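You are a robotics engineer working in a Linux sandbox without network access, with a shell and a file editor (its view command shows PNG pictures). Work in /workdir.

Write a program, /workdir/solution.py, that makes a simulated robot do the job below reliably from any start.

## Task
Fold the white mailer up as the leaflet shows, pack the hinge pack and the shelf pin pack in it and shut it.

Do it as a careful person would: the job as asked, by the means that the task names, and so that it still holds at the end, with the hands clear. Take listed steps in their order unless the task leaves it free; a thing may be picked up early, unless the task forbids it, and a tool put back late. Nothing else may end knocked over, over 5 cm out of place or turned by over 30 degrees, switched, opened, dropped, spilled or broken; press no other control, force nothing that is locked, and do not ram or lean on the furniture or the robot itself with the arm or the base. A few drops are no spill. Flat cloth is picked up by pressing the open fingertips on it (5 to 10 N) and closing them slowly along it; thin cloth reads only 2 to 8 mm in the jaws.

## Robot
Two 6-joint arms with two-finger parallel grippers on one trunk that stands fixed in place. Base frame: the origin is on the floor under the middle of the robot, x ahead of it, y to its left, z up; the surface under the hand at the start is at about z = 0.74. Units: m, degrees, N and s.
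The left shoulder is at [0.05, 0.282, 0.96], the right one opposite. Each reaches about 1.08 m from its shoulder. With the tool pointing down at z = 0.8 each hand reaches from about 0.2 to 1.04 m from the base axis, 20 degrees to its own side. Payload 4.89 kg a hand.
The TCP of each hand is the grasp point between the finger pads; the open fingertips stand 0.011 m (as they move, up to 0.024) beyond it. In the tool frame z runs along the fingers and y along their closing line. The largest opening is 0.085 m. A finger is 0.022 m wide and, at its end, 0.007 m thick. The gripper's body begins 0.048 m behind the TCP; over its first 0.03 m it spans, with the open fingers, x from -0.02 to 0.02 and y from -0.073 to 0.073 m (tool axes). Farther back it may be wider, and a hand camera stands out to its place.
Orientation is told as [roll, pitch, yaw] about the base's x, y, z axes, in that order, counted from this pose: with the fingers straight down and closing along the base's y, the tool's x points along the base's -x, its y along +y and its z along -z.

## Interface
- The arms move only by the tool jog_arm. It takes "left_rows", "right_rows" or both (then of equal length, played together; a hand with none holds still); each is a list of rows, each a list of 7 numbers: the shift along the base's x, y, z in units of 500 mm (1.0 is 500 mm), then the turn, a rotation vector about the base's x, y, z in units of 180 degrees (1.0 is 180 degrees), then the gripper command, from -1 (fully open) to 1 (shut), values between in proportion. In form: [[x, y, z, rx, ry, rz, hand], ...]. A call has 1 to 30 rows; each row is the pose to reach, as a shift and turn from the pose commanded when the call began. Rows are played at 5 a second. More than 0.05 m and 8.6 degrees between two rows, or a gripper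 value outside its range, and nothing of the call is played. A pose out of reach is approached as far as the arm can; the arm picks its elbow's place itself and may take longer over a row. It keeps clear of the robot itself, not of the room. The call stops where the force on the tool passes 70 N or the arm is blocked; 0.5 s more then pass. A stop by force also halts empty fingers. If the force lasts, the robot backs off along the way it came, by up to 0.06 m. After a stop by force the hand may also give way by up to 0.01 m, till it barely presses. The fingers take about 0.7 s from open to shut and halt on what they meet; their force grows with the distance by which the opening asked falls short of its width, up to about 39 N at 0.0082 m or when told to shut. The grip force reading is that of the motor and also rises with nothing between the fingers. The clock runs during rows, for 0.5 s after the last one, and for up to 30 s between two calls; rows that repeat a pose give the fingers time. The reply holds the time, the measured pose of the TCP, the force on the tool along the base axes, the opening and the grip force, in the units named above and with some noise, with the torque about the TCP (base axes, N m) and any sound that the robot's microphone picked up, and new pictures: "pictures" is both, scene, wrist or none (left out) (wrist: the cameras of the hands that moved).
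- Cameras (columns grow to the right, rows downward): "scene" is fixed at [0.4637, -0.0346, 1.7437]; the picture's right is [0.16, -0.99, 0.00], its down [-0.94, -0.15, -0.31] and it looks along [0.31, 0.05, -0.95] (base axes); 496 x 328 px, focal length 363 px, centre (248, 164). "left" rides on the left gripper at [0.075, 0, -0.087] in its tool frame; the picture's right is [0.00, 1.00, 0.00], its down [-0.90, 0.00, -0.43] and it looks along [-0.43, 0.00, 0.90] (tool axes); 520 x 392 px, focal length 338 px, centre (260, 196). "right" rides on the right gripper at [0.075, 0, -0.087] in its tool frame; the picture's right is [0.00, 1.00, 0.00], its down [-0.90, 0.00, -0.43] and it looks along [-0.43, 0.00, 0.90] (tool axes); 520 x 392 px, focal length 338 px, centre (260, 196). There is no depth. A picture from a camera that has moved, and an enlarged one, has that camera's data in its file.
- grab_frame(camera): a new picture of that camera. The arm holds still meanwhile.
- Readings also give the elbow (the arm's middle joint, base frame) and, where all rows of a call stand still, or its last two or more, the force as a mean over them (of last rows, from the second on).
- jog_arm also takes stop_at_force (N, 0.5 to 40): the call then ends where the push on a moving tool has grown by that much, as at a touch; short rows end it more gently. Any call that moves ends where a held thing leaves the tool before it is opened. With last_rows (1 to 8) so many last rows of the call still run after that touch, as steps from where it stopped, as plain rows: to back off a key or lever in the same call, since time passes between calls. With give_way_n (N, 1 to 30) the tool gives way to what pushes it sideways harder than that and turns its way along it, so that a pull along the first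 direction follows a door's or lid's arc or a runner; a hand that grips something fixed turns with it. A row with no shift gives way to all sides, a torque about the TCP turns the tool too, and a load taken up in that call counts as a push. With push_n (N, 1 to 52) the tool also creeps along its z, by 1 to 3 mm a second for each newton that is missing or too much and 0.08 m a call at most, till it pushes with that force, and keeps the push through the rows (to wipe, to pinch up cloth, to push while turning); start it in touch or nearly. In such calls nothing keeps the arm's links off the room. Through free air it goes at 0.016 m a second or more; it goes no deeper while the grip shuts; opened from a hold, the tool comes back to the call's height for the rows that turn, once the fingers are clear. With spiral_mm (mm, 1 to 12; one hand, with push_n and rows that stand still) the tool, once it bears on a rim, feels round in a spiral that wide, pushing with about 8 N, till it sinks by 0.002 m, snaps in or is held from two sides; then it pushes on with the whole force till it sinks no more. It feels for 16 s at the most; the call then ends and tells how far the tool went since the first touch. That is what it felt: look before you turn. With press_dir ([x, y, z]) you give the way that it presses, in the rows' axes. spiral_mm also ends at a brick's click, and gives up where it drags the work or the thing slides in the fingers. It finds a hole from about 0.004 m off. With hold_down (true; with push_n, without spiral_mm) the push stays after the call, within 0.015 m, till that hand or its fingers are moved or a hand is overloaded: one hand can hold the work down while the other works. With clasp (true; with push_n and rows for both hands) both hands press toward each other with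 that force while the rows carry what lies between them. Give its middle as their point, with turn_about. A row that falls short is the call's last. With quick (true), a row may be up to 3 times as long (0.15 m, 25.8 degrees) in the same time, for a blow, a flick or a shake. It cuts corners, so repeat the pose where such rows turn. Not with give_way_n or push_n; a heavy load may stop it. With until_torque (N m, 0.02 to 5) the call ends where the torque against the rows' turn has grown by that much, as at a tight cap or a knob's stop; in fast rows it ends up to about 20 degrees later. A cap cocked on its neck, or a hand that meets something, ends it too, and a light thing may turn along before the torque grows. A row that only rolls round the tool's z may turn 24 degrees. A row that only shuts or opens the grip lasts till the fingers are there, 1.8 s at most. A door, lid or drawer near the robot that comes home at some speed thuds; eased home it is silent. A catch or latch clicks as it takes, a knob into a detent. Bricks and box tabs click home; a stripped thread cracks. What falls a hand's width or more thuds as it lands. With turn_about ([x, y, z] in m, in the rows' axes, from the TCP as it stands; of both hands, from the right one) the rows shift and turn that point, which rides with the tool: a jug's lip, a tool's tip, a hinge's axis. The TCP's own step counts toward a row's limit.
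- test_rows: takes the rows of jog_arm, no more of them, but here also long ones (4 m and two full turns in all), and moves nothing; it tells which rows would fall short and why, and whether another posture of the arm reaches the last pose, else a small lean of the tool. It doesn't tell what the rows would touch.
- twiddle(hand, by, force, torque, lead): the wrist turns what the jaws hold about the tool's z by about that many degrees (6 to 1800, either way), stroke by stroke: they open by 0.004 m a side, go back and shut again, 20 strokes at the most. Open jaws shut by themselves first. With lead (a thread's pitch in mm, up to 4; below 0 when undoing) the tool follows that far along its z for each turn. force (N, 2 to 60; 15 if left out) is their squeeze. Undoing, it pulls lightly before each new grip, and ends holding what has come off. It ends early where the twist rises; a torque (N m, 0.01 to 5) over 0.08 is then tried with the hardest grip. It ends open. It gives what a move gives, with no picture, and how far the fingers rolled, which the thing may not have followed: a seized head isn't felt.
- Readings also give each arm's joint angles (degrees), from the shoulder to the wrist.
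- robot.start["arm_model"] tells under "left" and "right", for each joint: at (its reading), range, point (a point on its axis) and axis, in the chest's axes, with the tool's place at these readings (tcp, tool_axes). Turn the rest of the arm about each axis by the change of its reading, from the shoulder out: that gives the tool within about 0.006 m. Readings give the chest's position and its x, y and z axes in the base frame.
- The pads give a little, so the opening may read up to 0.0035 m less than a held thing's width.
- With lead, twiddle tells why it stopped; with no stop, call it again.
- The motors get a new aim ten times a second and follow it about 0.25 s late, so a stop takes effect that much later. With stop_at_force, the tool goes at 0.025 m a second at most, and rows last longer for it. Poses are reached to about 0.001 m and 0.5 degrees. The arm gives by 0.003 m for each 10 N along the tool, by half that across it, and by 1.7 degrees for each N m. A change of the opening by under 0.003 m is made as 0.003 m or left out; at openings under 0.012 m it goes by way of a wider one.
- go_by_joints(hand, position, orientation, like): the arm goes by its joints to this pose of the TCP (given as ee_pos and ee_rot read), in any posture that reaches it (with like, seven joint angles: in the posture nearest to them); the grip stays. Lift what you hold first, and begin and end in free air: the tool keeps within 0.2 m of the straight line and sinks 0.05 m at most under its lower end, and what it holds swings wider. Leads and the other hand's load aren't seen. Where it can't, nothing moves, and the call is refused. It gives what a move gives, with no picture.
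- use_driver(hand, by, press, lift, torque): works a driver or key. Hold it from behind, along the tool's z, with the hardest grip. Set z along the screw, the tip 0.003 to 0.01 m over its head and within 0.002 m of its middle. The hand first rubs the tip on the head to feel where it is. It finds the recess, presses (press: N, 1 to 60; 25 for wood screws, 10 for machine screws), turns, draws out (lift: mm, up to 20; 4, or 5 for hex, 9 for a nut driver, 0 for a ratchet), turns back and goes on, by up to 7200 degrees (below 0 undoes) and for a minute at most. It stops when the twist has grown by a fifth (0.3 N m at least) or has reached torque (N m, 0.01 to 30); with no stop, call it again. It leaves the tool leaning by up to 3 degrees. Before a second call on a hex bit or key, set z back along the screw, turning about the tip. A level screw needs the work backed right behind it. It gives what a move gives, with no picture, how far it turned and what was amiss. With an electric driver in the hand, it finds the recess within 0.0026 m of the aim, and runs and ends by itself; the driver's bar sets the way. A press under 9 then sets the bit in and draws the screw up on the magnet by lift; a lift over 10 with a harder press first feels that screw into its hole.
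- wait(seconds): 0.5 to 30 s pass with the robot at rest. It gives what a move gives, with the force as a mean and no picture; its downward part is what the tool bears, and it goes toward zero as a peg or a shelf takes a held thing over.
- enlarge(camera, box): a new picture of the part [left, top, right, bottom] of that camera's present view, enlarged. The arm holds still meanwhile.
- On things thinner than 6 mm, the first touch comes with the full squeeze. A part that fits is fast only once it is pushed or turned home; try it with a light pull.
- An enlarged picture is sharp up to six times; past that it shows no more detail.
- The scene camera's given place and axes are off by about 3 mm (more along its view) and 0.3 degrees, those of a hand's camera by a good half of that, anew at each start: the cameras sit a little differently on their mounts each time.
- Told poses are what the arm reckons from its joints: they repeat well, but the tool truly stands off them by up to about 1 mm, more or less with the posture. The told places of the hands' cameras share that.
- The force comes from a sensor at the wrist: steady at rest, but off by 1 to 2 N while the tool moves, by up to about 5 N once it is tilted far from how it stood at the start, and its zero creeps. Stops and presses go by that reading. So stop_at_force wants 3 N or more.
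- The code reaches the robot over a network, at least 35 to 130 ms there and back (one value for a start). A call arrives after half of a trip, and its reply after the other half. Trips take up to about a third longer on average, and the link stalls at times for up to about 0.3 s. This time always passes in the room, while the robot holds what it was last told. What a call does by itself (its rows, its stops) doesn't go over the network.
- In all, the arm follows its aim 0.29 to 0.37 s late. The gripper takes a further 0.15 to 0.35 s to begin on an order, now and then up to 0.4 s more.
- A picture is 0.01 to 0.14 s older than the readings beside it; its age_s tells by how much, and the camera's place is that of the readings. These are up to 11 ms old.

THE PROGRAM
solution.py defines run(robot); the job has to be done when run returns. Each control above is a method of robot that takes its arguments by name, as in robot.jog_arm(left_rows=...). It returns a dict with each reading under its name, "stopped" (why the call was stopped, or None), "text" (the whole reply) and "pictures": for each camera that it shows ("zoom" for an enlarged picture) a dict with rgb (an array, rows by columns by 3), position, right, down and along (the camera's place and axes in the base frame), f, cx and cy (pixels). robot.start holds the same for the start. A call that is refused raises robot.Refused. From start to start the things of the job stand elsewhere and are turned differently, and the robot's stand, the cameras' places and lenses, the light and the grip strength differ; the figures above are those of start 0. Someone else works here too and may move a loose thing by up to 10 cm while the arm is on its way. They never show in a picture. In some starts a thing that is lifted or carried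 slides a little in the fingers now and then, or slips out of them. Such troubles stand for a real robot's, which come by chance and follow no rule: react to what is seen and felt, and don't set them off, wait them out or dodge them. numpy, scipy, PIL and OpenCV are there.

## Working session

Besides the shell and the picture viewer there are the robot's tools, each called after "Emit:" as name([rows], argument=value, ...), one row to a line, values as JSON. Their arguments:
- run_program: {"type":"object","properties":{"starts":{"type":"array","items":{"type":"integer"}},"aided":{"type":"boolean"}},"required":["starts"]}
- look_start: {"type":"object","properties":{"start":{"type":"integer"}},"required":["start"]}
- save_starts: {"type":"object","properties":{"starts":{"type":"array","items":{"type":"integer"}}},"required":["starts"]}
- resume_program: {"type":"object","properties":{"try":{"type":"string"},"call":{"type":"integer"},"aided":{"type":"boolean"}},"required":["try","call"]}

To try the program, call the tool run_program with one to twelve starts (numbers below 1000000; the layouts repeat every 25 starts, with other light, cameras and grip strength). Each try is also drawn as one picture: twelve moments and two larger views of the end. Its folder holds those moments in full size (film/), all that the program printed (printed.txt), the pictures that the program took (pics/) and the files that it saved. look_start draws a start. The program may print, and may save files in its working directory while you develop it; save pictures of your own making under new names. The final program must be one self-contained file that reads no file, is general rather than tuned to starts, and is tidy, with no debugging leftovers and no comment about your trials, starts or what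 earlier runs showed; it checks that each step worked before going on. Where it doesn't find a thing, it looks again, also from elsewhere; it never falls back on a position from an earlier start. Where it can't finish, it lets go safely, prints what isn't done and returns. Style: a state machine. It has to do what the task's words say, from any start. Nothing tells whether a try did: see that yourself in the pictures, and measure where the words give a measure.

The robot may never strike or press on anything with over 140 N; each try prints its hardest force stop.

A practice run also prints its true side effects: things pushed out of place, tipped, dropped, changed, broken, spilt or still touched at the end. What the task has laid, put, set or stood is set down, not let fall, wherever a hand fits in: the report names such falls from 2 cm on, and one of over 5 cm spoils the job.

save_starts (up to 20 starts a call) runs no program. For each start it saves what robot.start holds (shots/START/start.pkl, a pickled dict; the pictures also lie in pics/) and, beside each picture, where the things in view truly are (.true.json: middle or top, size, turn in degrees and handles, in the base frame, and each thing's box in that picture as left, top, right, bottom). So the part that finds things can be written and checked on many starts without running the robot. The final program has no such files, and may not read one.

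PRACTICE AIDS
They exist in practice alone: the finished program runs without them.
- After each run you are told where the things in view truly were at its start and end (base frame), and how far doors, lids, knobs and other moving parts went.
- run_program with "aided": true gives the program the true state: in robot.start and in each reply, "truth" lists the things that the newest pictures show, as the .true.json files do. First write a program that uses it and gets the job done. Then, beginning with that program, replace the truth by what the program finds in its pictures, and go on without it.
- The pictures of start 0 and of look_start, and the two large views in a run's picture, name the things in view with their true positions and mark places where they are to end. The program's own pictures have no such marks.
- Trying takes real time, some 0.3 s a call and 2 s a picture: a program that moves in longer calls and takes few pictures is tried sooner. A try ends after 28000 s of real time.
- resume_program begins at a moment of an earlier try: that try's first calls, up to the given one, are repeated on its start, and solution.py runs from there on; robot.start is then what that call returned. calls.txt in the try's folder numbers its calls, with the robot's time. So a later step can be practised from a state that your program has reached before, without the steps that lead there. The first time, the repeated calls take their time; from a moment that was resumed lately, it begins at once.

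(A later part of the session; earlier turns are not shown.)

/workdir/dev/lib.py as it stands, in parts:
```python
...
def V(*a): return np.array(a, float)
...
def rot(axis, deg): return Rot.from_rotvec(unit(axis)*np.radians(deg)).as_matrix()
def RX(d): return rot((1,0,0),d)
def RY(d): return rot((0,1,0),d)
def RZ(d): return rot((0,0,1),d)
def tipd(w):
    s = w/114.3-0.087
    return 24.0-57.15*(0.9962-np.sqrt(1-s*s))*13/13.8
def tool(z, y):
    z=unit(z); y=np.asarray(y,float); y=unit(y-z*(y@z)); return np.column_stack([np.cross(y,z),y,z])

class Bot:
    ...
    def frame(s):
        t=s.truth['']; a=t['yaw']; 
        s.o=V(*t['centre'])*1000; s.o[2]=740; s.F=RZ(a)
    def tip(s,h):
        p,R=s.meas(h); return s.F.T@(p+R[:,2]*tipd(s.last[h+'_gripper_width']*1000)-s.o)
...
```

View /workdir/start0/pics/000_scene.png

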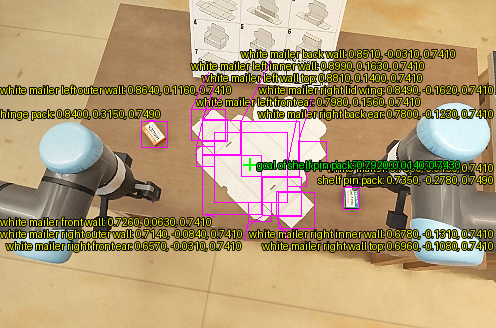

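View /workdir/pics/blank.png

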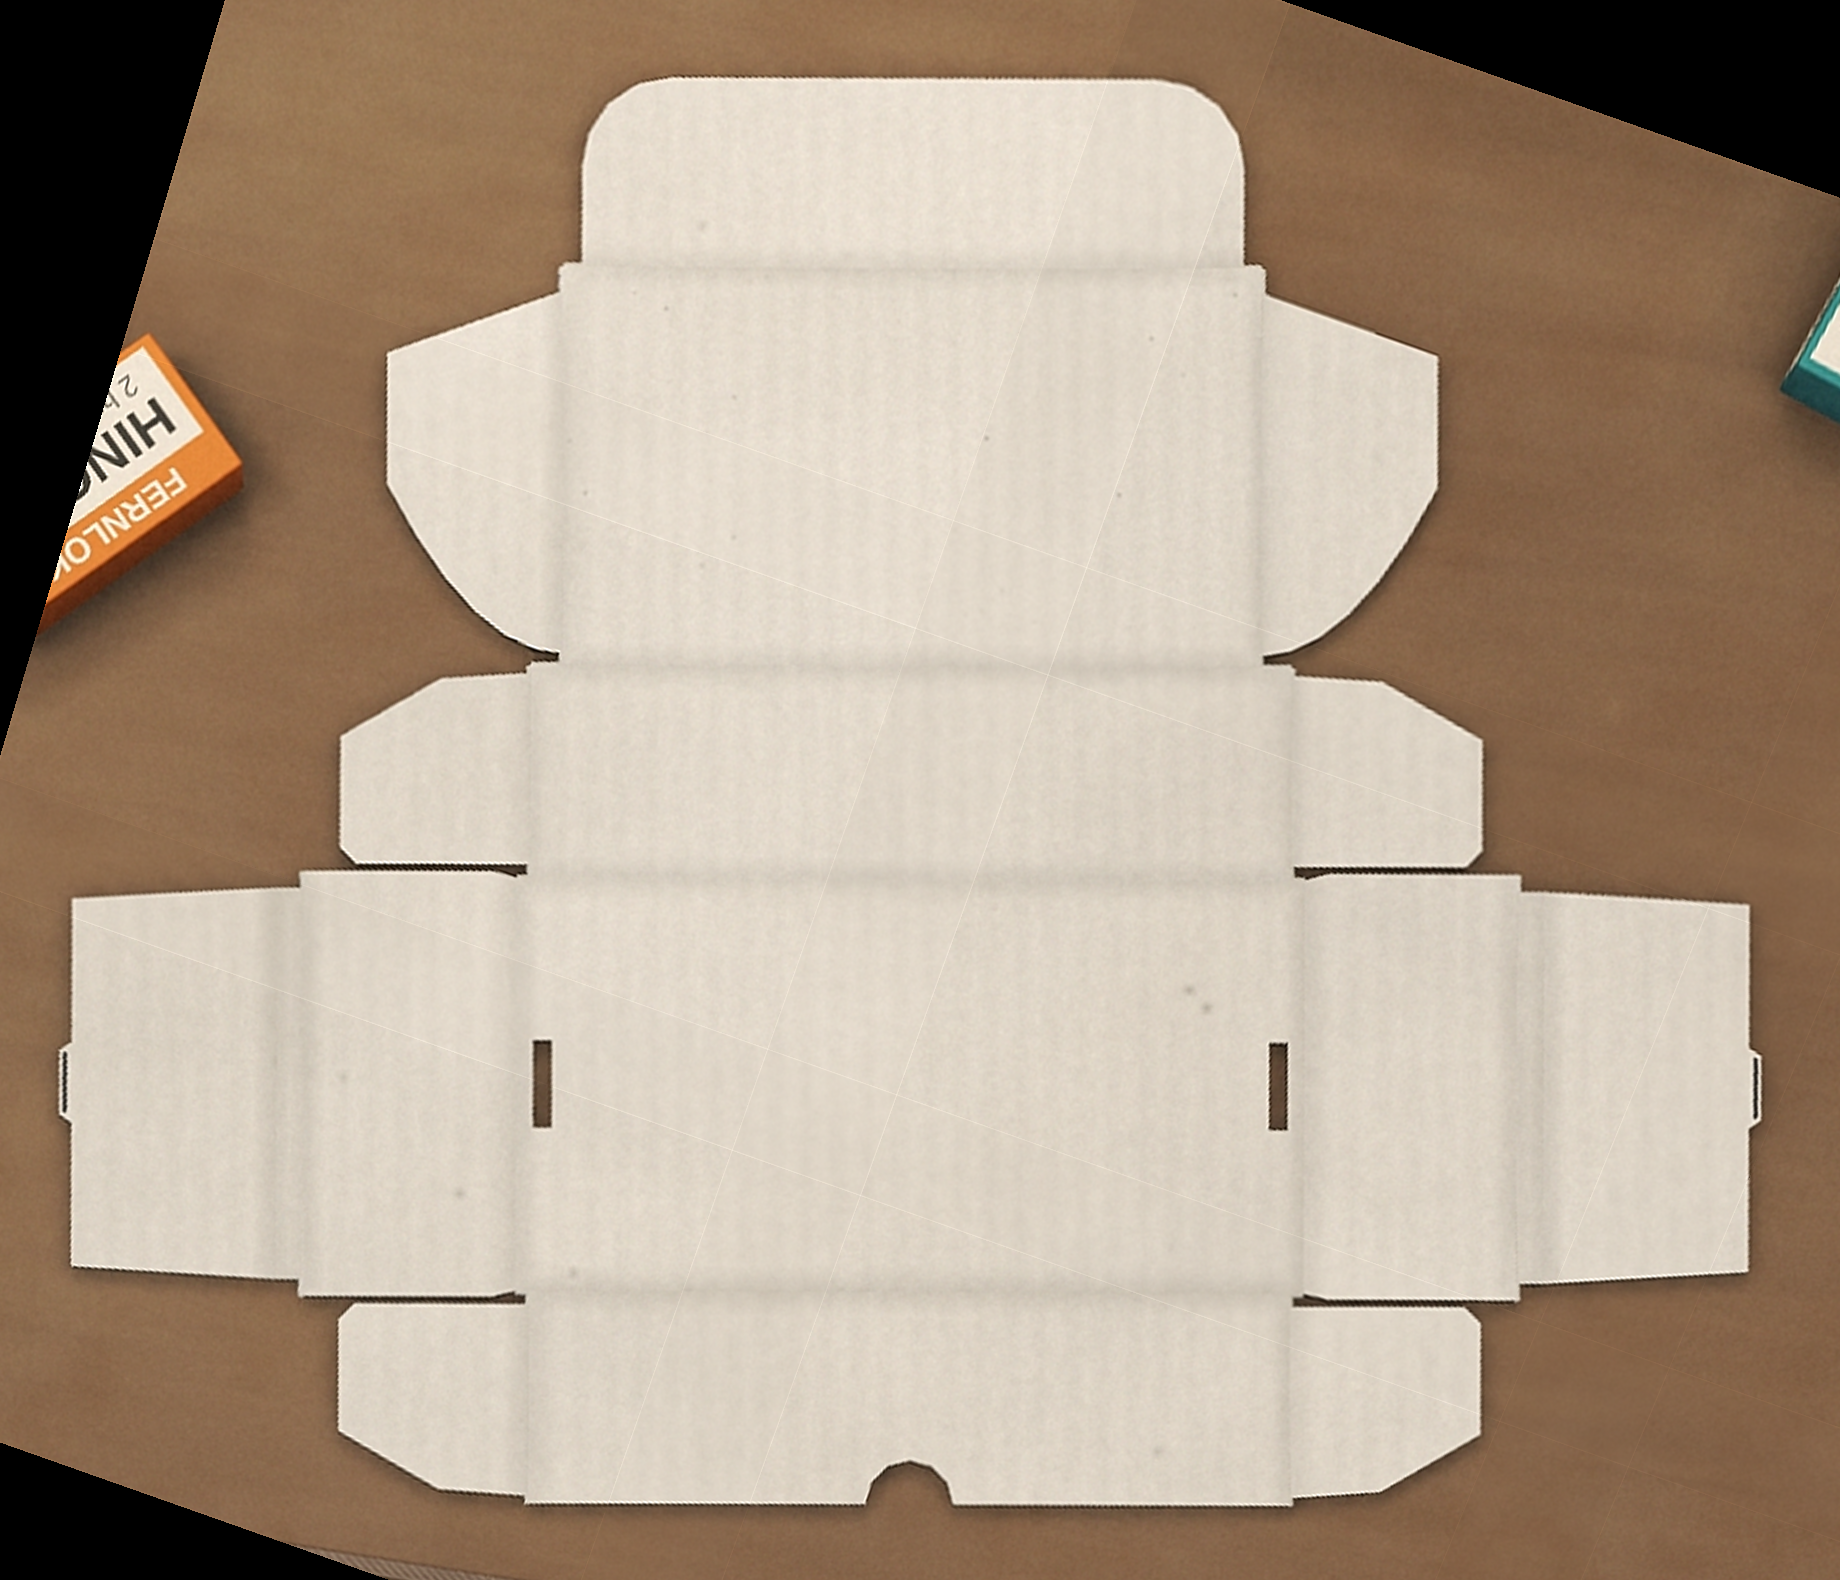

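```bash
cd /workdir && for f in e4 e5 e6 e7; do echo "## $f"; cat dev/$f.py; done; cat mk.sh lg.sh; cat tab.py; python3 tab.py | head -40
```

```text
## e4
def run(robot):
    b=Bot(robot); b.frame()
    D=V(0,0,-1)
    Rd=tool(D,(-1,0,0))
    b.say('start')
    def at(th,tilt):
        t=np.radians(th); r=44; R=RX(tilt)@Rd
        c=V(55,-51.5-r*np.cos(t)-1.4*np.sin(t),1.4+r*np.sin(t)-1.4*np.cos(t))
        return (c+11*R[:,0],R)
    def tl(th): return float(np.interp(th,[30,60,110,180],[58,40,0,0]))
    prev=50
    for hold in (0,0,1,2,4,8,15,30,30,30):
        b.one('right',[at(th,tl(th)) for th in range(prev,131,10)]+[(None,)],speed=100); b.say('at','right')
        if hold: b.call('wait',seconds=hold); b.say(f'held {hold}','right')
        b.one('right',[at(th,tl(th)) for th in range(120,39,-10)]+[(None,)]*3,speed=100); b.say(f'release','right')
## e5
def run(robot):
    b=Bot(robot); b.frame()
    D=V(0,0,-1)
    Rd=tool(D,(-1,0,0))   # camera toward the robot
    Rl=RY(-20)@Rd; Rr=RY(20)@Rd
    b.go(left=[((-80,40,150),Rl,0),((-80,40,12),Rl,0)],right=[((80,40,150),Rr,0),((80,40,12),Rr,0)])
    b.go(left=[((-80,40,0),),(None,),(None,)],right=[((80,40,0),),(None,),(None,)],speed=30); b.say('press')
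    for k in range(4):
        t=b.truth['']; Fa=RZ(t['yaw']); oa=V(*t['centre'][:2],0.74)*1000
        b.F,b.o=Fa,oa; cur={h:b.cur(h) for h in HANDS}
        b.F=RZ(-90); b.o=V(648,29,740)
        b.go(**{h:[cur[h],(None,),(None,)] for h in HANDS},speed=40); b.say('dragged')
    b.go(**{h:[(b.cur(h)[0]+V(0,0,40),)] for h in HANDS}); b.say('up')
    b.frame()
    assert b.o[0]<652
    b.go(left=[((-60,0,15),Rl,0)],right=[((60,-125,100),Rd,0),((60,-125,-12),Rd,0)])
    b.one('left',[((-60,0,-5),Rl,0)],speed=15,stop_at_force=4)
    b.one('left',[(None,)]*6,push_n=25,hold_down=True,press_dir=[0,0,-1]); b.say('hold')
    Rr=RX(45)@Rd
    b.one('right',[((60,-125,-22),Rr)]); b.one('right',[((60,-90,-22),Rr)],stop_at_force=8); b.say('under')
    for z in (-18,-16,-14,-12,-10,-8,-4,0,4,8,12):
        b.one('right',[((60,-90,z),),(None,),(None,),(None,),(None,)]); b.say('z','right')
    b.one('right',[((60,-90,-18),),(None,),(None,),(None,),(None,)],speed=40); b.say('release','right')
## e6
def run(robot):
    b=Bot(robot); b.frame()
    D=V(0,0,-1)
    Rd=tool(D,(-1,0,0))   # camera toward the robot
    def pose():
        t=b.truth['']; return b.F.T@(V(*t['centre'])*1000-b.o), t['yaw']
    b.go(left=[((0,30,150),Rd,85)])
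    for w in (0,70):
      for N in (8,16):
        for sp in (8,150):
            b.one('left',[((0,30,30),Rd,w),((0,30,8),),(None,),(None,)])
            b.one('left',[((0,30,-8),)],speed=15,stop_at_force=3)
            p=b.cur('left')[0]-V(0,0,N*0.33)
            b.one('left',[(p,),(None,),(None,)]); out=f'w {w} N {N} F {b.force("left")} speed {sp}:'
            for d,a in (((0,-40),0),((0,0),0),((40,0),0),((0,0),0))+((((0,0),25),((0,0),0)) if w else ()):
                p0,a0=pose()
                b.one('left',[(p+V(*d,0),RZ(a)@Rd),(None,)],speed=sp,rs=min(40,sp*1.4))
                p1,a1=pose(); out+=f' {(p1-p0)[:2].round()} {a1-a0:.0f};'
            print(out, b.force('left'), b.last['left_gripper_width'])
            b.one('left',[(p+V(0,0,30),)])
## e7
def run(robot):
    b=Bot(robot); b.frame()
    D=V(0,0,-1)
    Rd=tool(D,(-1,0,0))   # camera toward the robot
    Rl=RY(-25)@Rd; Rr=Rd
    U=30
    b.go(left=[((U,30,150),Rl,0),((U,30,15),Rl,0)],right=[((U,-125,150),RY(20)@Rr,0),((U,-125,14),RY(20)@Rr,0)])
    b.one('right',[((U,-125,-5),)],speed=15,stop_at_force=4); b.say('table')
    z=b.cur('right')[0][2]+0.5
    b.one('right',[((U,-120,z),)])
    b.one('left',[((U,30,-5),Rl,0)],speed=15,stop_at_force=4)
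    b.one('left',[(None,)]*6,push_n=40,hold_down=True,press_dir=[0,0,-1]); b.say('hold')
    dv=list(b.F@V(0,1,0))
    N=18
    b.one('right',[(None,)]*6,push_n=N,press_dir=dv); b.say(f'push {N}')
    for i in range(5):
        p=b.cur('right')[0]
        b.one('right',[(p+V(0,0.7*i,6),)],speed=10,push_n=N,press_dir=dv); b.say(f'up')
        if b.truth['front wall']['now']<1: break
    b.one('right',[(b.cur('right')[0]+V(0,-25,-10),)]); b.say('let go')
#!/bin/bash
cd /workdir; cat dev/lib.py dev/$1.py > solution.py; python3 -m py_compile solution.py
#!/bin/bash
cd /workdir; d=$(ls -d runs/* | sort -V | tail -1); echo $d; f=$(find $d -name log.txt); cat $f
import json,pickle
for i in range(28):
    th={}
    for c in ('scene','left','right'):
        for t in json.load(open(f'shots/{i}/pics/000_{c}.true.json'))['things']: th[t['name']]=t
    s=pickle.load(open(f'shots/{i}/start.pkl','rb'))
    m=th['white mailer']
    print(i,m['centre'],m['size'],m['yaw'],th.get('white mailer inside',{}).get('size'),'|',*[(th[k]['centre'],th[k]['size'],th[k]['yaw']) if k in th else None for k in('hinge pack','shelf pin pack')],s['chest position'],s['left_ee_pos'],s['right_ee_pos'])
names=set()
for i in range(28):
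    for c in ('scene','left','right'):
        for t in json.load(open(f'shots/{i}/pics/000_{c}.true.json'))['things']: names.add(t['name'])
print(sorted(names))
0 [0.789, 0.016, 0.741] [0.196, 0.103, 0.003] -127.0 [0.152, 0.076] | ([0.84, 0.315, 0.749], [0.07, 0.04, 0.018], 48.0) ([0.735, -0.278, 0.749], [0.06, 0.036, 0.018], -173.0) [0.0001, 0.0001, 0.9601] [0.6057, 0.2473, 0.9865] [0.6808, -0.2564, 1.0498]
1 [0.667, 0.011, 0.741] [0.196, 0.103, 0.003] -76.0 [0.152, 0.076] | ([0.775, 0.277, 0.749], [0.07, 0.04, 0.018], -5.0) ([0.895, -0.24, 0.749], [0.06, 0.036, 0.018], 44.0) [0.0, -0.0001, 0.96] [0.5877, 0.2613, 0.9912] [0.617, -0.1947, 1.015]
2 [0.772, -0.094, 0.741] [0.196, 0.103, 0.003] -150.0 [0.152, 0.076] | ([0.934, 0.307, 0.749], [0.07, 0.04, 0.018], -57.0) ([0.672, -0.311, 0.749], [0.06, 0.036, 0.018], 5.0) [-0.0001, -0.0001, 0.9601] [0.4353, 0.5856, 0.9828] [0.5709, -0.2323, 1.0702]
3 [0.777, 0.101, 0.741] [0.196, 0.103, 0.003] -136.0 [0.152, 0.076] | ([0.626, 0.276, 0.749], [0.07, 0.04, 0.018], -171.0) ([0.728, -0.237, 0.749], [0.06, 0.036, 0.018], -144.0) [0.0, 0.0002, 0.96] [0.5117, 0.3316, 1.0213] [0.55, -0.2339, 0.993]
4 [0.732, -0.009, 0.741] [0.196, 0.103, 0.003] 148.0 [0.152, 0.076] | ([0.765, 0.38, 0.749], [0.07, 0.04, 0.018], 3.0) ([0.971, -0.128, 0.749], [0.06, 0.036, 0.018], 83.0) [0.0001, 0.0001, 0.96] [0.635, 0.3682, 1.037] [0.7113, -0.3354, 1.01]
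5 [0.695, -0.064, 0.741] [0.196, 0.103, 0.003] -121.0 [0.152, 0.076] | ([0.735, 0.212, 0.749], [0.07, 0.04, 0.018], -102.0) ([0.933, -0.343, 0.749], [0.06, 0.036, 0.018], 149.0) [0.0001, -0.0001, 0.9599] [0.5331, 0.1729, 0.9917] [0.6887, -0.3645, 0.9819]
6 [0.799, 0.161, 0.741] [0.196, 0.103, 0.003] -156.0 [0.152, 0.076] | ([0.676, 0.368, 0.749], [0.07, 0.04, 0.018], -108.0) ([0.802, -0.16, 0.749], [0.06, 0.036, 0.018], -2.0) [-0.0, 0.0, 0.9599] [0.6746, 0.4323, 1.0267] [0.5729, -0.1912, 1.0168]
7 [0.591, 0.133, 0.741] [0.196, 0.103, 0.003] -89.0 [0.152, 0.076] | ([0.771, 0.345, 0.749], [0.07, 0.04, 0.018], 156.0) ([0.861, -0.042, 0.749], [0.06, 0.036, 0.018], 48.0) [-0.0, 0.0001, 0.9601] [0.5759, 0.3713, 1.0088] [0.5487, -0.1144, 1.0804]
8 [0.732, -0.091, 0.741] [0.196, 0.103, 0.003] -68.0 [0.152, 0.076] | ([0.882, 0.115, 0.749], [0.07, 0.04, 0.018], -54.0) ([0.764, -0.37, 0.749], [0.06, 0.036, 0.018], 83.0) [-0.0001, 0.0001, 0.9601] [0.6668, 0.2435, 1.0186] [0.5699, -0.3678, 0.978]
9 [0.766, 0.036, 0.741] [0.196, 0.103, 0.003] 79.0 [0.152, 0.076] | ([0.827, 0.521, 0.749], [0.07, 0.04, 0.018], -104.0) ([0.986, -0.082, 0.749], [0.06, 0.036, 0.018], -33.0) [0.0, -0.0001, 0.96] [0.3825, 0.6575, 0.9843] [0.6309, -0.1498, 1.0088]
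10 [0.719, 0.004, 0.741] [0.196, 0.103, 0.003] 155.0 [0.152, 0.076] | ([0.785, 0.171, 0.749], [0.07, 0.04, 0.018], 74.0) ([0.896, -0.317, 0.749], [0.06, 0.036, 0.018], -169.0) [0.0002, -0.0, 0.9599] [0.593, 0.1635, 1.0153] [0.4005, -0.6249, 0.9755]
11 [0.734, -0.09, 0.741] [0.196, 0.103, 0.003] 118.0 [0.152, 0.076] | ([0.693, 0.183, 0.749], [0.07, 0.04, 0.018], -161.0) ([0.791, -0.346, 0.749], [0.06, 0.036, 0.018], -9.0) [-0.0, -0.0, 0.96] [0.5334, 0.172, 1.0052] [0.6404, -0.3582, 1.0435]
12 [0.885, -0.054, 0.741] [0.196, 0.103, 0.003] 96.0 [0.152, 0.076] | ([0.834, 0.224, 0.749], [0.07, 0.04, 0.018], 30.0) ([0.883, -0.341, 0.749], [0.06, 0.036, 0.018], -64.0) [0.0, 0.0002, 0.9601] [0.4122, 0.5913, 0.9998] [0.5953, -0.2587, 0.9937]
13 [0.737, 0.029, 0.741] [0.196, 0.103, 0.003] -81.0 [0.152, 0.076] | ([0.849, 0.255, 0.749], [0.07, 0.04, 0.018], 135.0) ([0.965, -0.186, 0.749], [0.06, 0.036, 0.018], 160.0) [-0.0, 0.0001, 0.96] [0.3847, 0.6272, 0.9833] [0.3995, -0.6013, 1.0231]
14 [0.871, 0.059, 0.741] [0.196, 0.103, 0.003] 116.0 [0.152, 0.076] | ([0.863, 0.273, 0.749], [0.07, 0.04, 0.018], 118.0) ([0.832, -0.308, 0.749], [0.06, 0.036, 0.018], 62.0) [0.0, -0.0002, 0.9601] [0.6565, 0.3214, 1.039] [0.5248, -0.1976, 1.0522]
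15 [0.747, 0.05, 0.741] [0.196, 0.103, 0.003] -68.0 [0.152, 0.076] | ([0.897, 0.259, 0.749], [0.07, 0.04, 0.018], 141.0) ([0.906, -0.256, 0.749], [0.06, 0.036, 0.018], 106.0) [0.0, -0.0001, 0.9602] [0.7315, 0.3342, 0.9864] [0.627, -0.2132, 1.0034]
16 [0.727, -0.057, 0.741] [0.196, 0.103, 0.003] -160.0 [0.152, 0.076] | ([0.839, 0.129, 0.749], [0.07, 0.04, 0.018], -156.0) ([0.87, -0.458, 0.749], [0.06, 0.036, 0.018], -18.0) [0.0002, 0.0001, 0.9599] [0.5286, 0.1863, 1.0659] [0.6308, -0.4531, 1.019]
17 [0.797, 0.054, 0.741] [0.196, 0.103, 0.003] -101.0 [0.152, 0.076] | ([0.812, 0.342, 0.749], [0.07, 0.04, 0.018], 94.0) ([0.936, -0.173, 0.749], [0.06, 0.036, 0.018], -116.0) [0.0002, -0.0001, 0.96] [0.6122, 0.2739, 0.9963] [0.4087, -0.5868, 0.9876]
18 [0.702, -0.038, 0.741] [0.196, 0.103, 0.003] -103.0 [0.152, 0.076] | ([0.733, 0.225, 0.749], [0.07, 0.04, 0.018], 97.0) ([0.804, -0.248, 0.749], [0.06, 0.036, 0.018], 54.0) [0.0, -0.0001, 0.96] [0.6641, 0.2411, 1.0591] [0.5495, -0.3048, 1.0203]
19 [0.868, -0.136, 0.741] [0.196, 0.103, 0.003] 87.0 [0.152, 0.076] | ([0.927, 0.249, 0.749], [0.07, 0.04, 0.018], -49.0) ([0.972, -0.445, 0.749], [0.06, 0.036, 0.018], 142.0) [0.0, 0.0001, 0.96] [0.4153, 0.5686, 1.089] [0.6051, -0.4107, 1.0218]
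20 [0.761, 0.031, 0.741] [0.196, 0.103, 0.003] -66.0 [0.152, 0.076] | ([0.664, 0.257, 0.749], [0.07, 0.04, 0.018], 173.0) ([0.754, -0.288, 0.749], [0.06, 0.036, 0.018], -93.0) [0.0, -0.0002, 0.9598] [0.6655, 0.3635, 1.0064] [0.5992, -0.3081, 1.0121]
21 [0.736, 0.048, 0.741] [0.196, 0.103, 0.003] 134.0 [0.152, 0.076] | ([0.749, 0.268, 0.749], [0.07, 0.04, 0.018], -119.0) ([0.658, -0.264, 0.749], [0.06, 0.036, 0.018], 22.0) [0.0, 0.0001, 0.9599] [0.599, 0.2466, 1.0333] [0.5252, -0.1958, 1.0116]
22 [0.695, 0.056, 0.741] [0.196, 0.103, 0.003] -125.0 [0.152, 0.076] | ([0.874, 0.194, 0.749], [0.07, 0.04, 0.018], -83.0) ([0.823, -0.275, 0.749], [0.06, 0.036, 0.018], -94.0) [0.0, -0.0001, 0.9601] [0.6632, 0.359, 0.996] [0.6873, -0.3478, 0.9888]
23 [0.776, 0.095, 0.741] [0.196, 0.103, 0.003] 30.0 [0.152, 0.076] | ([0.676, 0.38, 0.749], [0.07, 0.04, 0.018], 6.0) ([0.766, -0.103, 0.749], [0.06, 0.036, 0.018], -104.0) [-0.0002, 0.0001, 0.9599] [0.5607, 0.3336, 1.0181] [0.6846, -0.1878, 1.0177]
24 [0.68, 0.054, 0.741] [0.196, 0.103, 0.003] 164.0 [0.152, 0.076] | ([0.68, 0.289, 0.749], [0.07, 0.04, 0.018], 98.0) ([0.642, -0.316, 0.749], [0.06, 0.036, 0.018], 135.0) [-0.0001, 0.0001, 0.96] [0.6116, 0.2376, 1.0459] [0.5761, -0.2371, 1.0134]
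25 [0.789, 0.016, 0.741] [0.196, 0.103, 0.003] -127.0 [0.152, 0.076] | ([0.84, 0.315, 0.749], [0.07, 0.04, 0.018], 48.0) ([0.735, -0.278, 0.749], [0.06, 0.036, 0.018], -173.0) [-0.0, -0.0001, 0.9601] [0.6343, 0.3593, 0.9931] [0.6063, -0.3086, 1.0424]
26 [0.667, 0.011, 0.741] [0.196, 0.103, 0.003] -76.0 [0.152, 0.076] | ([0.775, 0.277, 0.749], [0.07, 0.04, 0.018], -5.0) ([0.895, -0.24, 0.749], [0.06, 0.036, 0.018], 44.0) [-0.0, 0.0001, 0.96] [0.5883, 0.2495, 1.0617] [0.5942, -0.2518, 0.9988]
27 [0.772, -0.094, 0.741] [0.196, 0.103, 0.003] -150.0 [0.152, 0.076] | ([0.934, 0.307, 0.749], [0.07, 0.04, 0.018], -57.0) ([0.672, -0.311, 0.749], [0.06, 0.036, 0.018], 5.0) [-0.0002, 0.0001, 0.9599] [0.4018, 0.5905, 1.013] [0.6177, -0.3169, 1.0549]
['hinge pack', 'shelf pin pack', 'white mailer', 'white mailer back wall', 'white mailer front wall', 'white mailer inside', 'white mailer left back ear', 'white mailer left front ear', 'white mailer left inner wall', 'white mailer left lid wing', 'white mailer left outer wall', 'white mailer left wall top', 'white mailer lid', 'white mailer right back ear', 'white mailer right front ear', 'white mailer right inner wall', 'white mailer right lid wing', 'white mailer right outer wall', 'white mailer right wall top', 'white mailer tuck flap']
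```

```bash
cd /workdir && ls -t pics | head -30; ls runs/003_start13 runs/003_start13/pics; cat shots/13/pics/000_scene.true.json | head -c 2500
```

```text
a.png
blank.png
leaf.png
m1.png
s0.png
m0.png
runs/003_start13:
calls.txt
film
film.png
pics
printed.txt
solution.py

runs/003_start13/pics:
000_left.json
000_left.png
000_right.json
000_right.png
000_scene.json
000_scene.png
001_zoom.json
001_zoom.png
002_zoom.json
002_zoom.png
003_zoom.json
003_zoom.png
004_zoom.json
004_zoom.png
005_zoom.json
005_zoom.png
006_zoom.json
006_zoom.png
{"time_s": 0.0, "things": [{"name": "white mailer", "centre": [0.737, 0.029, 0.741], "size": [0.196, 0.103, 0.003], "yaw": -81.0, "tilt": 0, "foot_top_z": [0.74, 0.743], "box": [220, 167, 295, 222]}, {"name": "hinge pack", "centre": [0.849, 0.255, 0.749], "size": [0.07, 0.04, 0.018], "yaw": 135.0, "tilt": 0, "foot_top_z": [0.74, 0.758], "box": [162, 157, 188, 184]}, {"name": "white mailer inside", "top": [0.741, 0.03, 0.743], "size": [0.152, 0.076], "yaw": -81.0}, {"name": "shelf pin pack", "centre": [0.965, -0.186, 0.749], "size": [0.06, 0.036, 0.018], "yaw": 160.0, "tilt": 0, "foot_top_z": [0.74, 0.758], "box": [305, 100, 319, 121]}]}
```

View /workdir/pics/leaf.png

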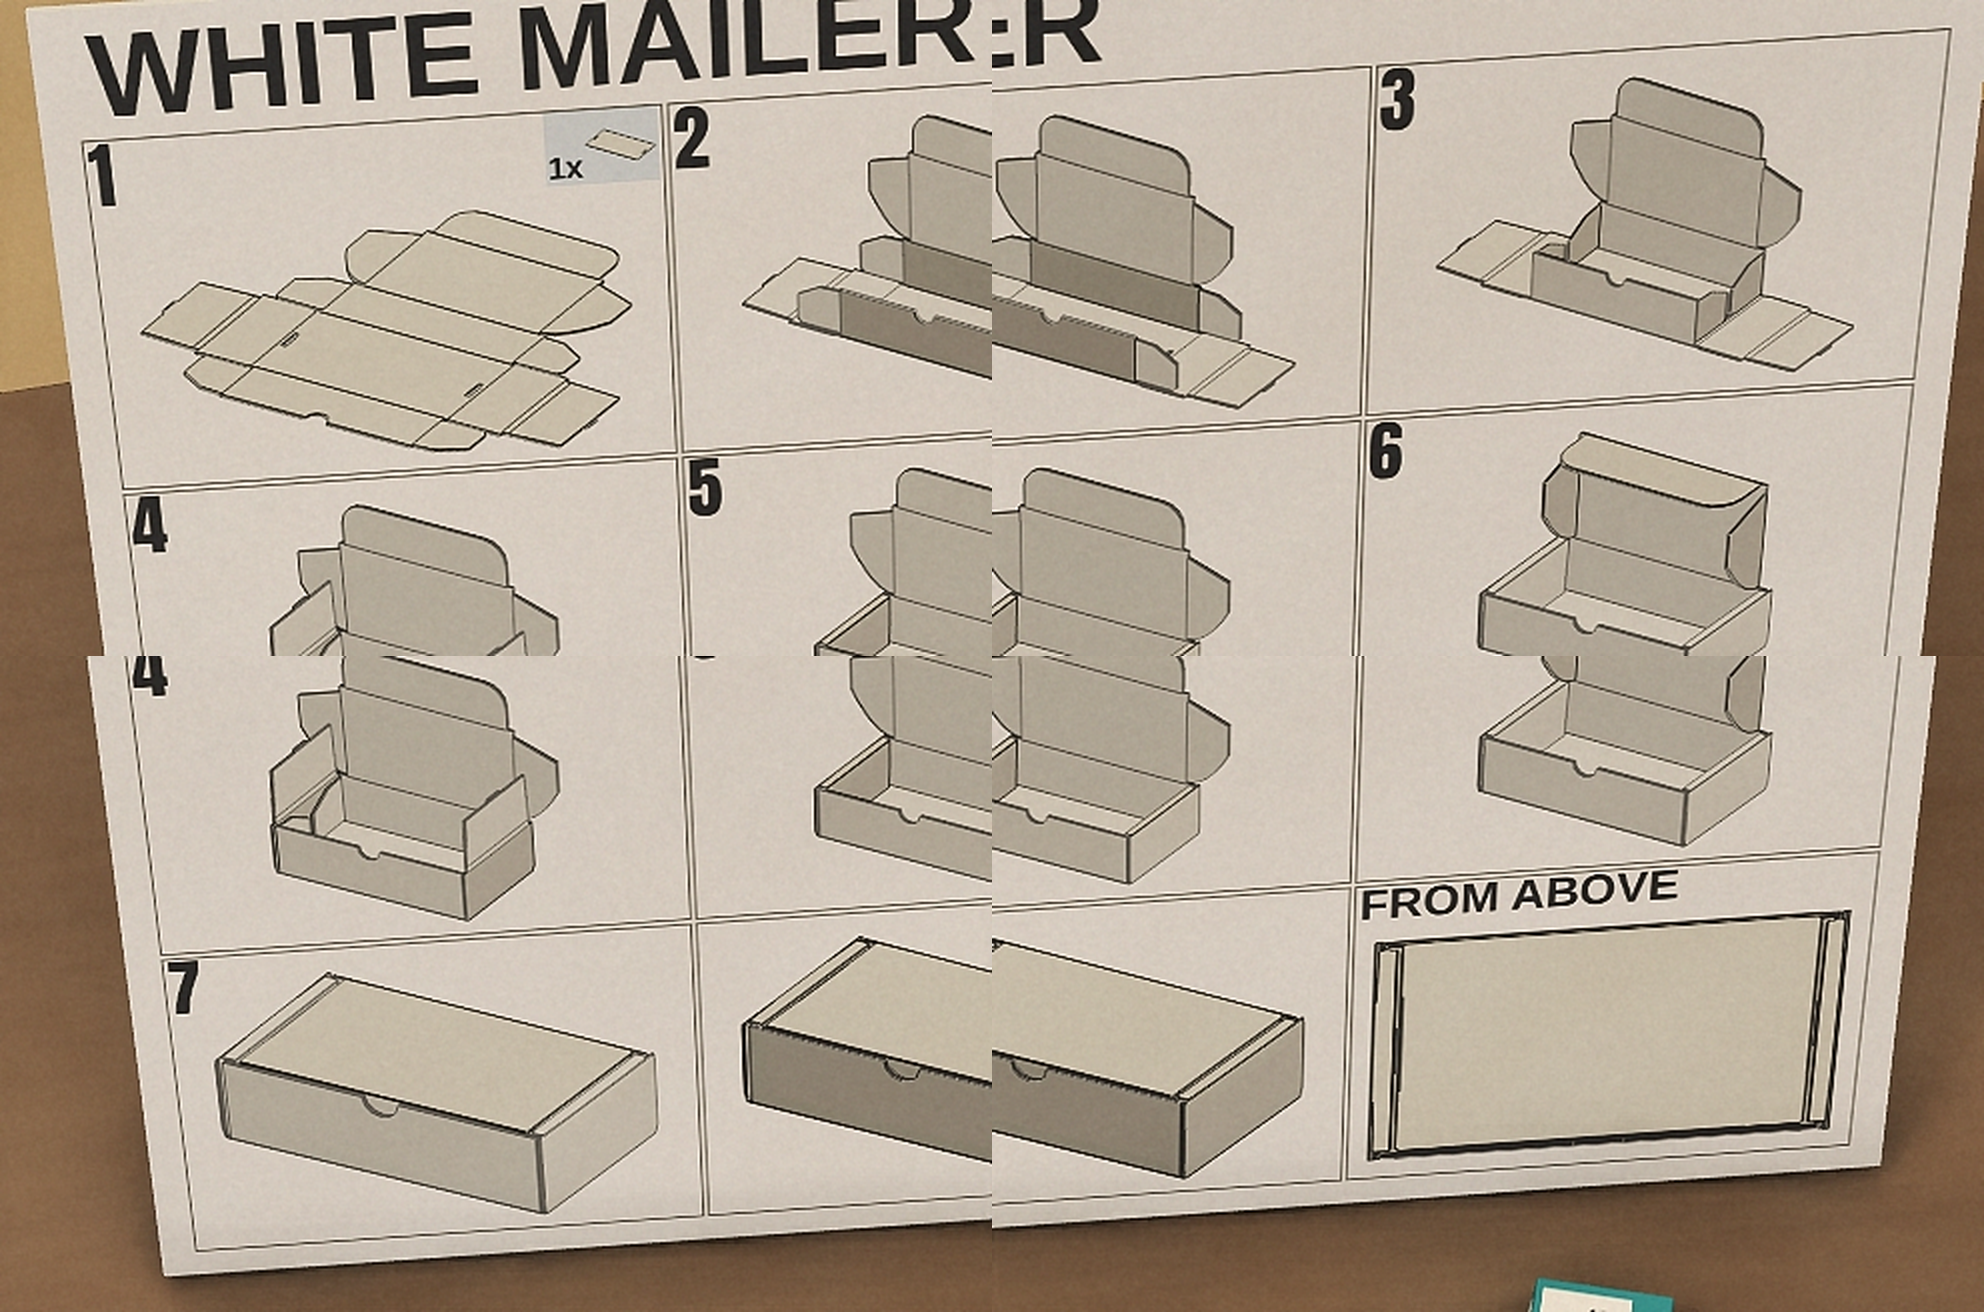

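```bash
cd /workdir && cat > dev/model.py <<'EOF'
CARD = 2.8
def mirror(half): return half+[(-u,v) for u,v in half[::-1]]
def make_panels():
    P={'base':(None,None,None,mirror([(98.3,-51.5),(98.3,51.5)])),
       'fw':('base',(0,-51.5),(0,-1),mirror([(5.5,-95.2),(9.5,-99.1),(11,-104.6),(96,-104.6),(96,-51.5)])+[(0,-93.6)]),
       'bw':('base',(0,51.5),(0,1),mirror([(96,51.5),(96,105.0)])),
       'lid':('bw',(0,104.3),(0,1),mirror([(88.1,104.3),(88.1,205.1)])),
       'tf':('lid',(0,204.1),(0,1),mirror([(82.8,204.1),(82.8,230),(81.1,238.4),(76.4,245.6),(69.2,250.3),(60.8,252)]))}
    ear=[(94.9,55),(138.7,55),(142.7,59),(142.7,86.8),(117.7,101.3),(94.9,103)]
    for n,s in (('l',-1),('r',1)):
        f=lambda pts:[(s*u,v) for u,v in pts]
        P[n+'fe']=('fw',(s*94.9,0),(s,0),f([(u,-v) for u,v in ear]))
        P[n+'be']=('bw',(s*94.9,0),(s,0),f(ear))
        P[n+'ow']=('base',(s*98.3,0),(s,0),f([(98.3,-53.2),(152.6,-53.2),(152.6,53.2),(98.3,53.2)]))
        P[n+'wt']=(n+'ow',(s*151.3,0),(s,0),f([(151.3,-49.2),(158.1,-48.9),(158.1,48.9),(151.3,49.2)]))
        P[n+'iw']=(n+'wt',(s*158.1,0),(s,0),f([(158.1,-48.9),(209.7,-45.9),(209.7,-10),(212.7,-8),(212.7,8),(209.7,10),(209.7,45.9),(158.1,48.9)]))
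        P[n+'lw']=('lid',(s*87.1,0),(s,0),f([(87.1,107.7),(96,109),(103,112.5),(110,118),(117,127),(124,137),(131.3,150),(131.3,182.7),(87.1,197.7)]))
    return P
PANELS=make_panels()
def placed(ang):
    """name -> (R, t): flat coordinates to box frame."""
    T={'base':(np.eye(3),np.zeros(3))}
    for n,(par,p,d,_) in PANELS.items():
        if par:
            Q=rot((d[1],-d[0],0),ang.get(n,0)); c=V(*p,CARD/2); R,t=T[par]
            T[n]=(R@Q,R@(c-Q@c)+t)
    return T
EOF
cat > dev/chk.py <<'EOF'
import builtins,cv2
exec(open('/workdir/dev/lib.py').read()); exec(open('/workdir/dev/model.py').read())
print=builtins.print
def prism(poly,hx,step=4):
    """poly in (y,s); s = distance back from the tip. surface points in tool axes, origin at tip"""
    pts=[]; poly=np.array(poly,float)
    for a,b in zip(poly,np.roll(poly,-1,0)):
        for t in np.linspace(0,1,int(np.linalg.norm(b-a)/step)+2):
            q=a+(b-a)*t
            for x in np.linspace(-hx,hx,int(2*hx/step/1.5)+2): pts.append((x,q[0],-q[1]))
    return np.array(pts)
def hand(w):
    h=w/2; o=24-tipd(w); parts={}
    fy=h+7.7; phi=np.arcsin((fy-13.2)/57.5)+0.096
    cy,cs=30.6+31.8*np.cos(0.67-phi),107.7-31.8*np.sin(0.67-phi)-o
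    for n,s in (('+',1),('-',-1)):
        m=lambda p:[(s*y,z) for y,z in p]
        parts['pad'+n]=prism(m([(h,0),(h+6.5,0),(h+7,5),(h+11,12),(h+14,37),(h,37.5)]),11,2.5)
        parts['link'+n]=np.vstack([prism(m([(h+2,38),(h+14,37),(h+31,47),(cy+6,cs-3),(cy+5,cs+5),(38,112-o),(20,100-o)]),13.5),
                                   prism(m([(h+2,41),(h+13,41),(19,102-o),(7,102-o)]),19.5)])
    parts['palm']=prism([(-20,72-o),(20,72-o),(42,102-o),(-42,102-o)],20)
    a=np.linspace(0,2*np.pi,30)
    parts['body']=np.array([(r*np.cos(t)*k,r*np.sin(t),-(s-o)) for s,r,k in [(102,42,.75),(110,42,.85),(120,42,.9),(135,40,.95),(150,38,1),(165,38,1),(180,40,1),(200,42,1),(220,45,1),(240,45,1),(260,58,1),(290,58,1),(320,58,1)] for t in a])
    c=prism([(-21,-3),(21,-3),(21,25),(-21,25)],18)@RY(-25.5).T+V(75,0,-111+o)
    parts['cam']=np.vstack([c,prism([(-12,128-o),(12,128-o),(12,140-o),(-12,140-o)],18)+V(52,0,0)])
    return parts
def world(e): 
    p,R,w=e[:3]; return {k:q@R.T+V(*p) for k,q in hand(w).items()}
def polyd(q,poly):
    poly=np.array(poly,float); a=poly; b=np.roll(poly,-1,0); d=b-a
    t=np.clip(((q[:,None,:2]-a)*d).sum(2)/(d*d).sum(1),0,1)
    e=np.linalg.norm(q[:,None,:2]-a-t[...,None]*d,axis=2).min(1)
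    ins=(((a[:,1]>q[:,1:2])!=(b[:,1]>q[:,1:2]))&(q[:,:1]<a[:,0]+(q[:,1:2]-a[:,1])*d[:,0]/np.where(d[:,1]==0,1e-9,d[:,1]))).sum(1)%2==1
    return np.hypot(np.where(ins,0,e),np.maximum(abs(q[:,2]-1.4)-1.4,0))
def clear(e,ang,skip=(),lim=15,other=None,table=True):
    W=world(e); T=placed(ang); out={}
    for k,q in W.items():
        if table and not k.startswith('pad'): out[k,'table']=q[:,2].min()
        for n,(R,t) in T.items():
            if k.startswith('pad') and n in skip: continue
            l=(q-t)@R; near=abs(l[:,2])<lim+3
            if near.any(): out[k,n]=polyd(l[near],PANELS[n][3]).min()
    if other is not None:
        from scipy.spatial import cKDTree
        out['hand','other']=cKDTree(np.vstack(list(world(other).values()))).query(np.vstack(list(W.values())))[0].min()
    return {k:v for k,v in out.items() if v<lim or k[1]=='other'}
def show(c):
    best={}
    for (k,n),v in c.items():
        if v<best.get(n,(1e9,))[0]: best[n]=(v,k)
    return ' '.join(f'{n}:{k}={v:.0f}' for n,(v,k) in sorted(best.items(),key=lambda x:x[1][0]))
def draw(hands,ang,name='pics/a.png',s=1.3):
    ims=[]
    for ax in ((V(1,0,0),V(0,0,1)),(V(0,1,0),V(0,0,1)),(V(1,0,0),V(0,1,0))):
        im=np.full((520,620,3),255,np.uint8); f=lambda q:np.c_[310+s*q@ax[0],(480 if ax[1][2] else 300)-s*q@ax[1]].astype(np.int32)
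        for e,col in zip(hands,((200,0,0),(0,0,200),(0,150,0))):
            for q in world(e).values():
                for p in f(q): cv2.circle(im,tuple(map(int,p)),0,col)
        for n,(R,t) in placed(ang).items(): cv2.polylines(im,[f(np.array([(u,v,1.4) for u,v in PANELS[n][3]])@R.T+t)],True,(0,0,0))
        ims.append(im)
    cv2.imwrite(name,np.hstack(ims))
Rd=tool((0,0,-1),(-1,0,0))
EOF
cat > /tmp/t1.py <<'EOF'
exec(open('/workdir/dev/chk.py').read())
ang=dict(bw=138,lid=7)
res=[]
for u in (0,-40,-80):
  for v in (-20,-35,-45):
    best=None
    for a in (30,40,50,60):
      for az in (0,-30,-60,-90):
        for roll in range(0,360,30):
            R=RZ(az)@RX(a)@RZ(roll)@Rd
            z=2.8+abs(R[2,0])*11+abs(R[2,1])*6.5
            c=clear(((u,v,z),R,0),ang,skip=('base','fw','low','lfe'),lim=25)
            m=min(list(c.values())+[25])
            if best is None or m>best[0]: best=(m,a,az,roll,show(c))
    print(u,v,best)
draw([((0,-35,10),RX(42)@Rd,0),((60,100,100),Rd,85)],ang)
EOF
time python3 /tmp/t1.py
```

```text
0 -20 (np.float64(0.0), 30, 0, 0, 'lid:link+=0 tf:link+=0')
0 -35 (np.float64(0.0), 30, 0, 0, 'lid:link+=0 tf:link+=0')
0 -45 (np.float64(4.521265242706408), 50, 0, 0, 'tf:body=5 table:cam=7 fw:link+=20')
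-40 -20 (np.float64(1.5012234661105137), 60, -30, 210, 'tf:body=2 lid:body=8 fw:link-=11 base:link-=12 lfe:link-=12 llw:body=12 table:link-=14 low:link-=16')
-40 -35 (np.float64(10.602739746495628), 60, -30, 210, 'tf:body=11 fw:link-=11 lfe:link-=12 table:link-=14 lid:palm=21 base:link-=21 low:link-=25')
-40 -45 (np.float64(9.097860654609773), 60, -30, 210, 'tf:cam=9 fw:link-=11 lfe:link-=12 table:link-=14')
-80 -20 (np.float64(12.116270803807689), 60, -30, 180, 'llw:palm=12 fw:link+=13 lfe:link+=13 low:link-=13 table:link+=16 base:link-=16 tf:cam=18 lid:link-=20')
-80 -35 (np.float64(13.138784067832278), 60, -30, 180, 'fw:link+=13 lfe:link+=13 table:link+=16 tf:cam=17 low:link-=18 llw:palm=22 base:link-=23')
-80 -45 (np.float64(15.730556238259354), 50, -30, 180, 'tf:cam=16 llw:palm=18 fw:link+=20 lfe:link+=20 table:link+=23')
real	0m31.768s
user	0m31.628s
sys	0m0.114s
```

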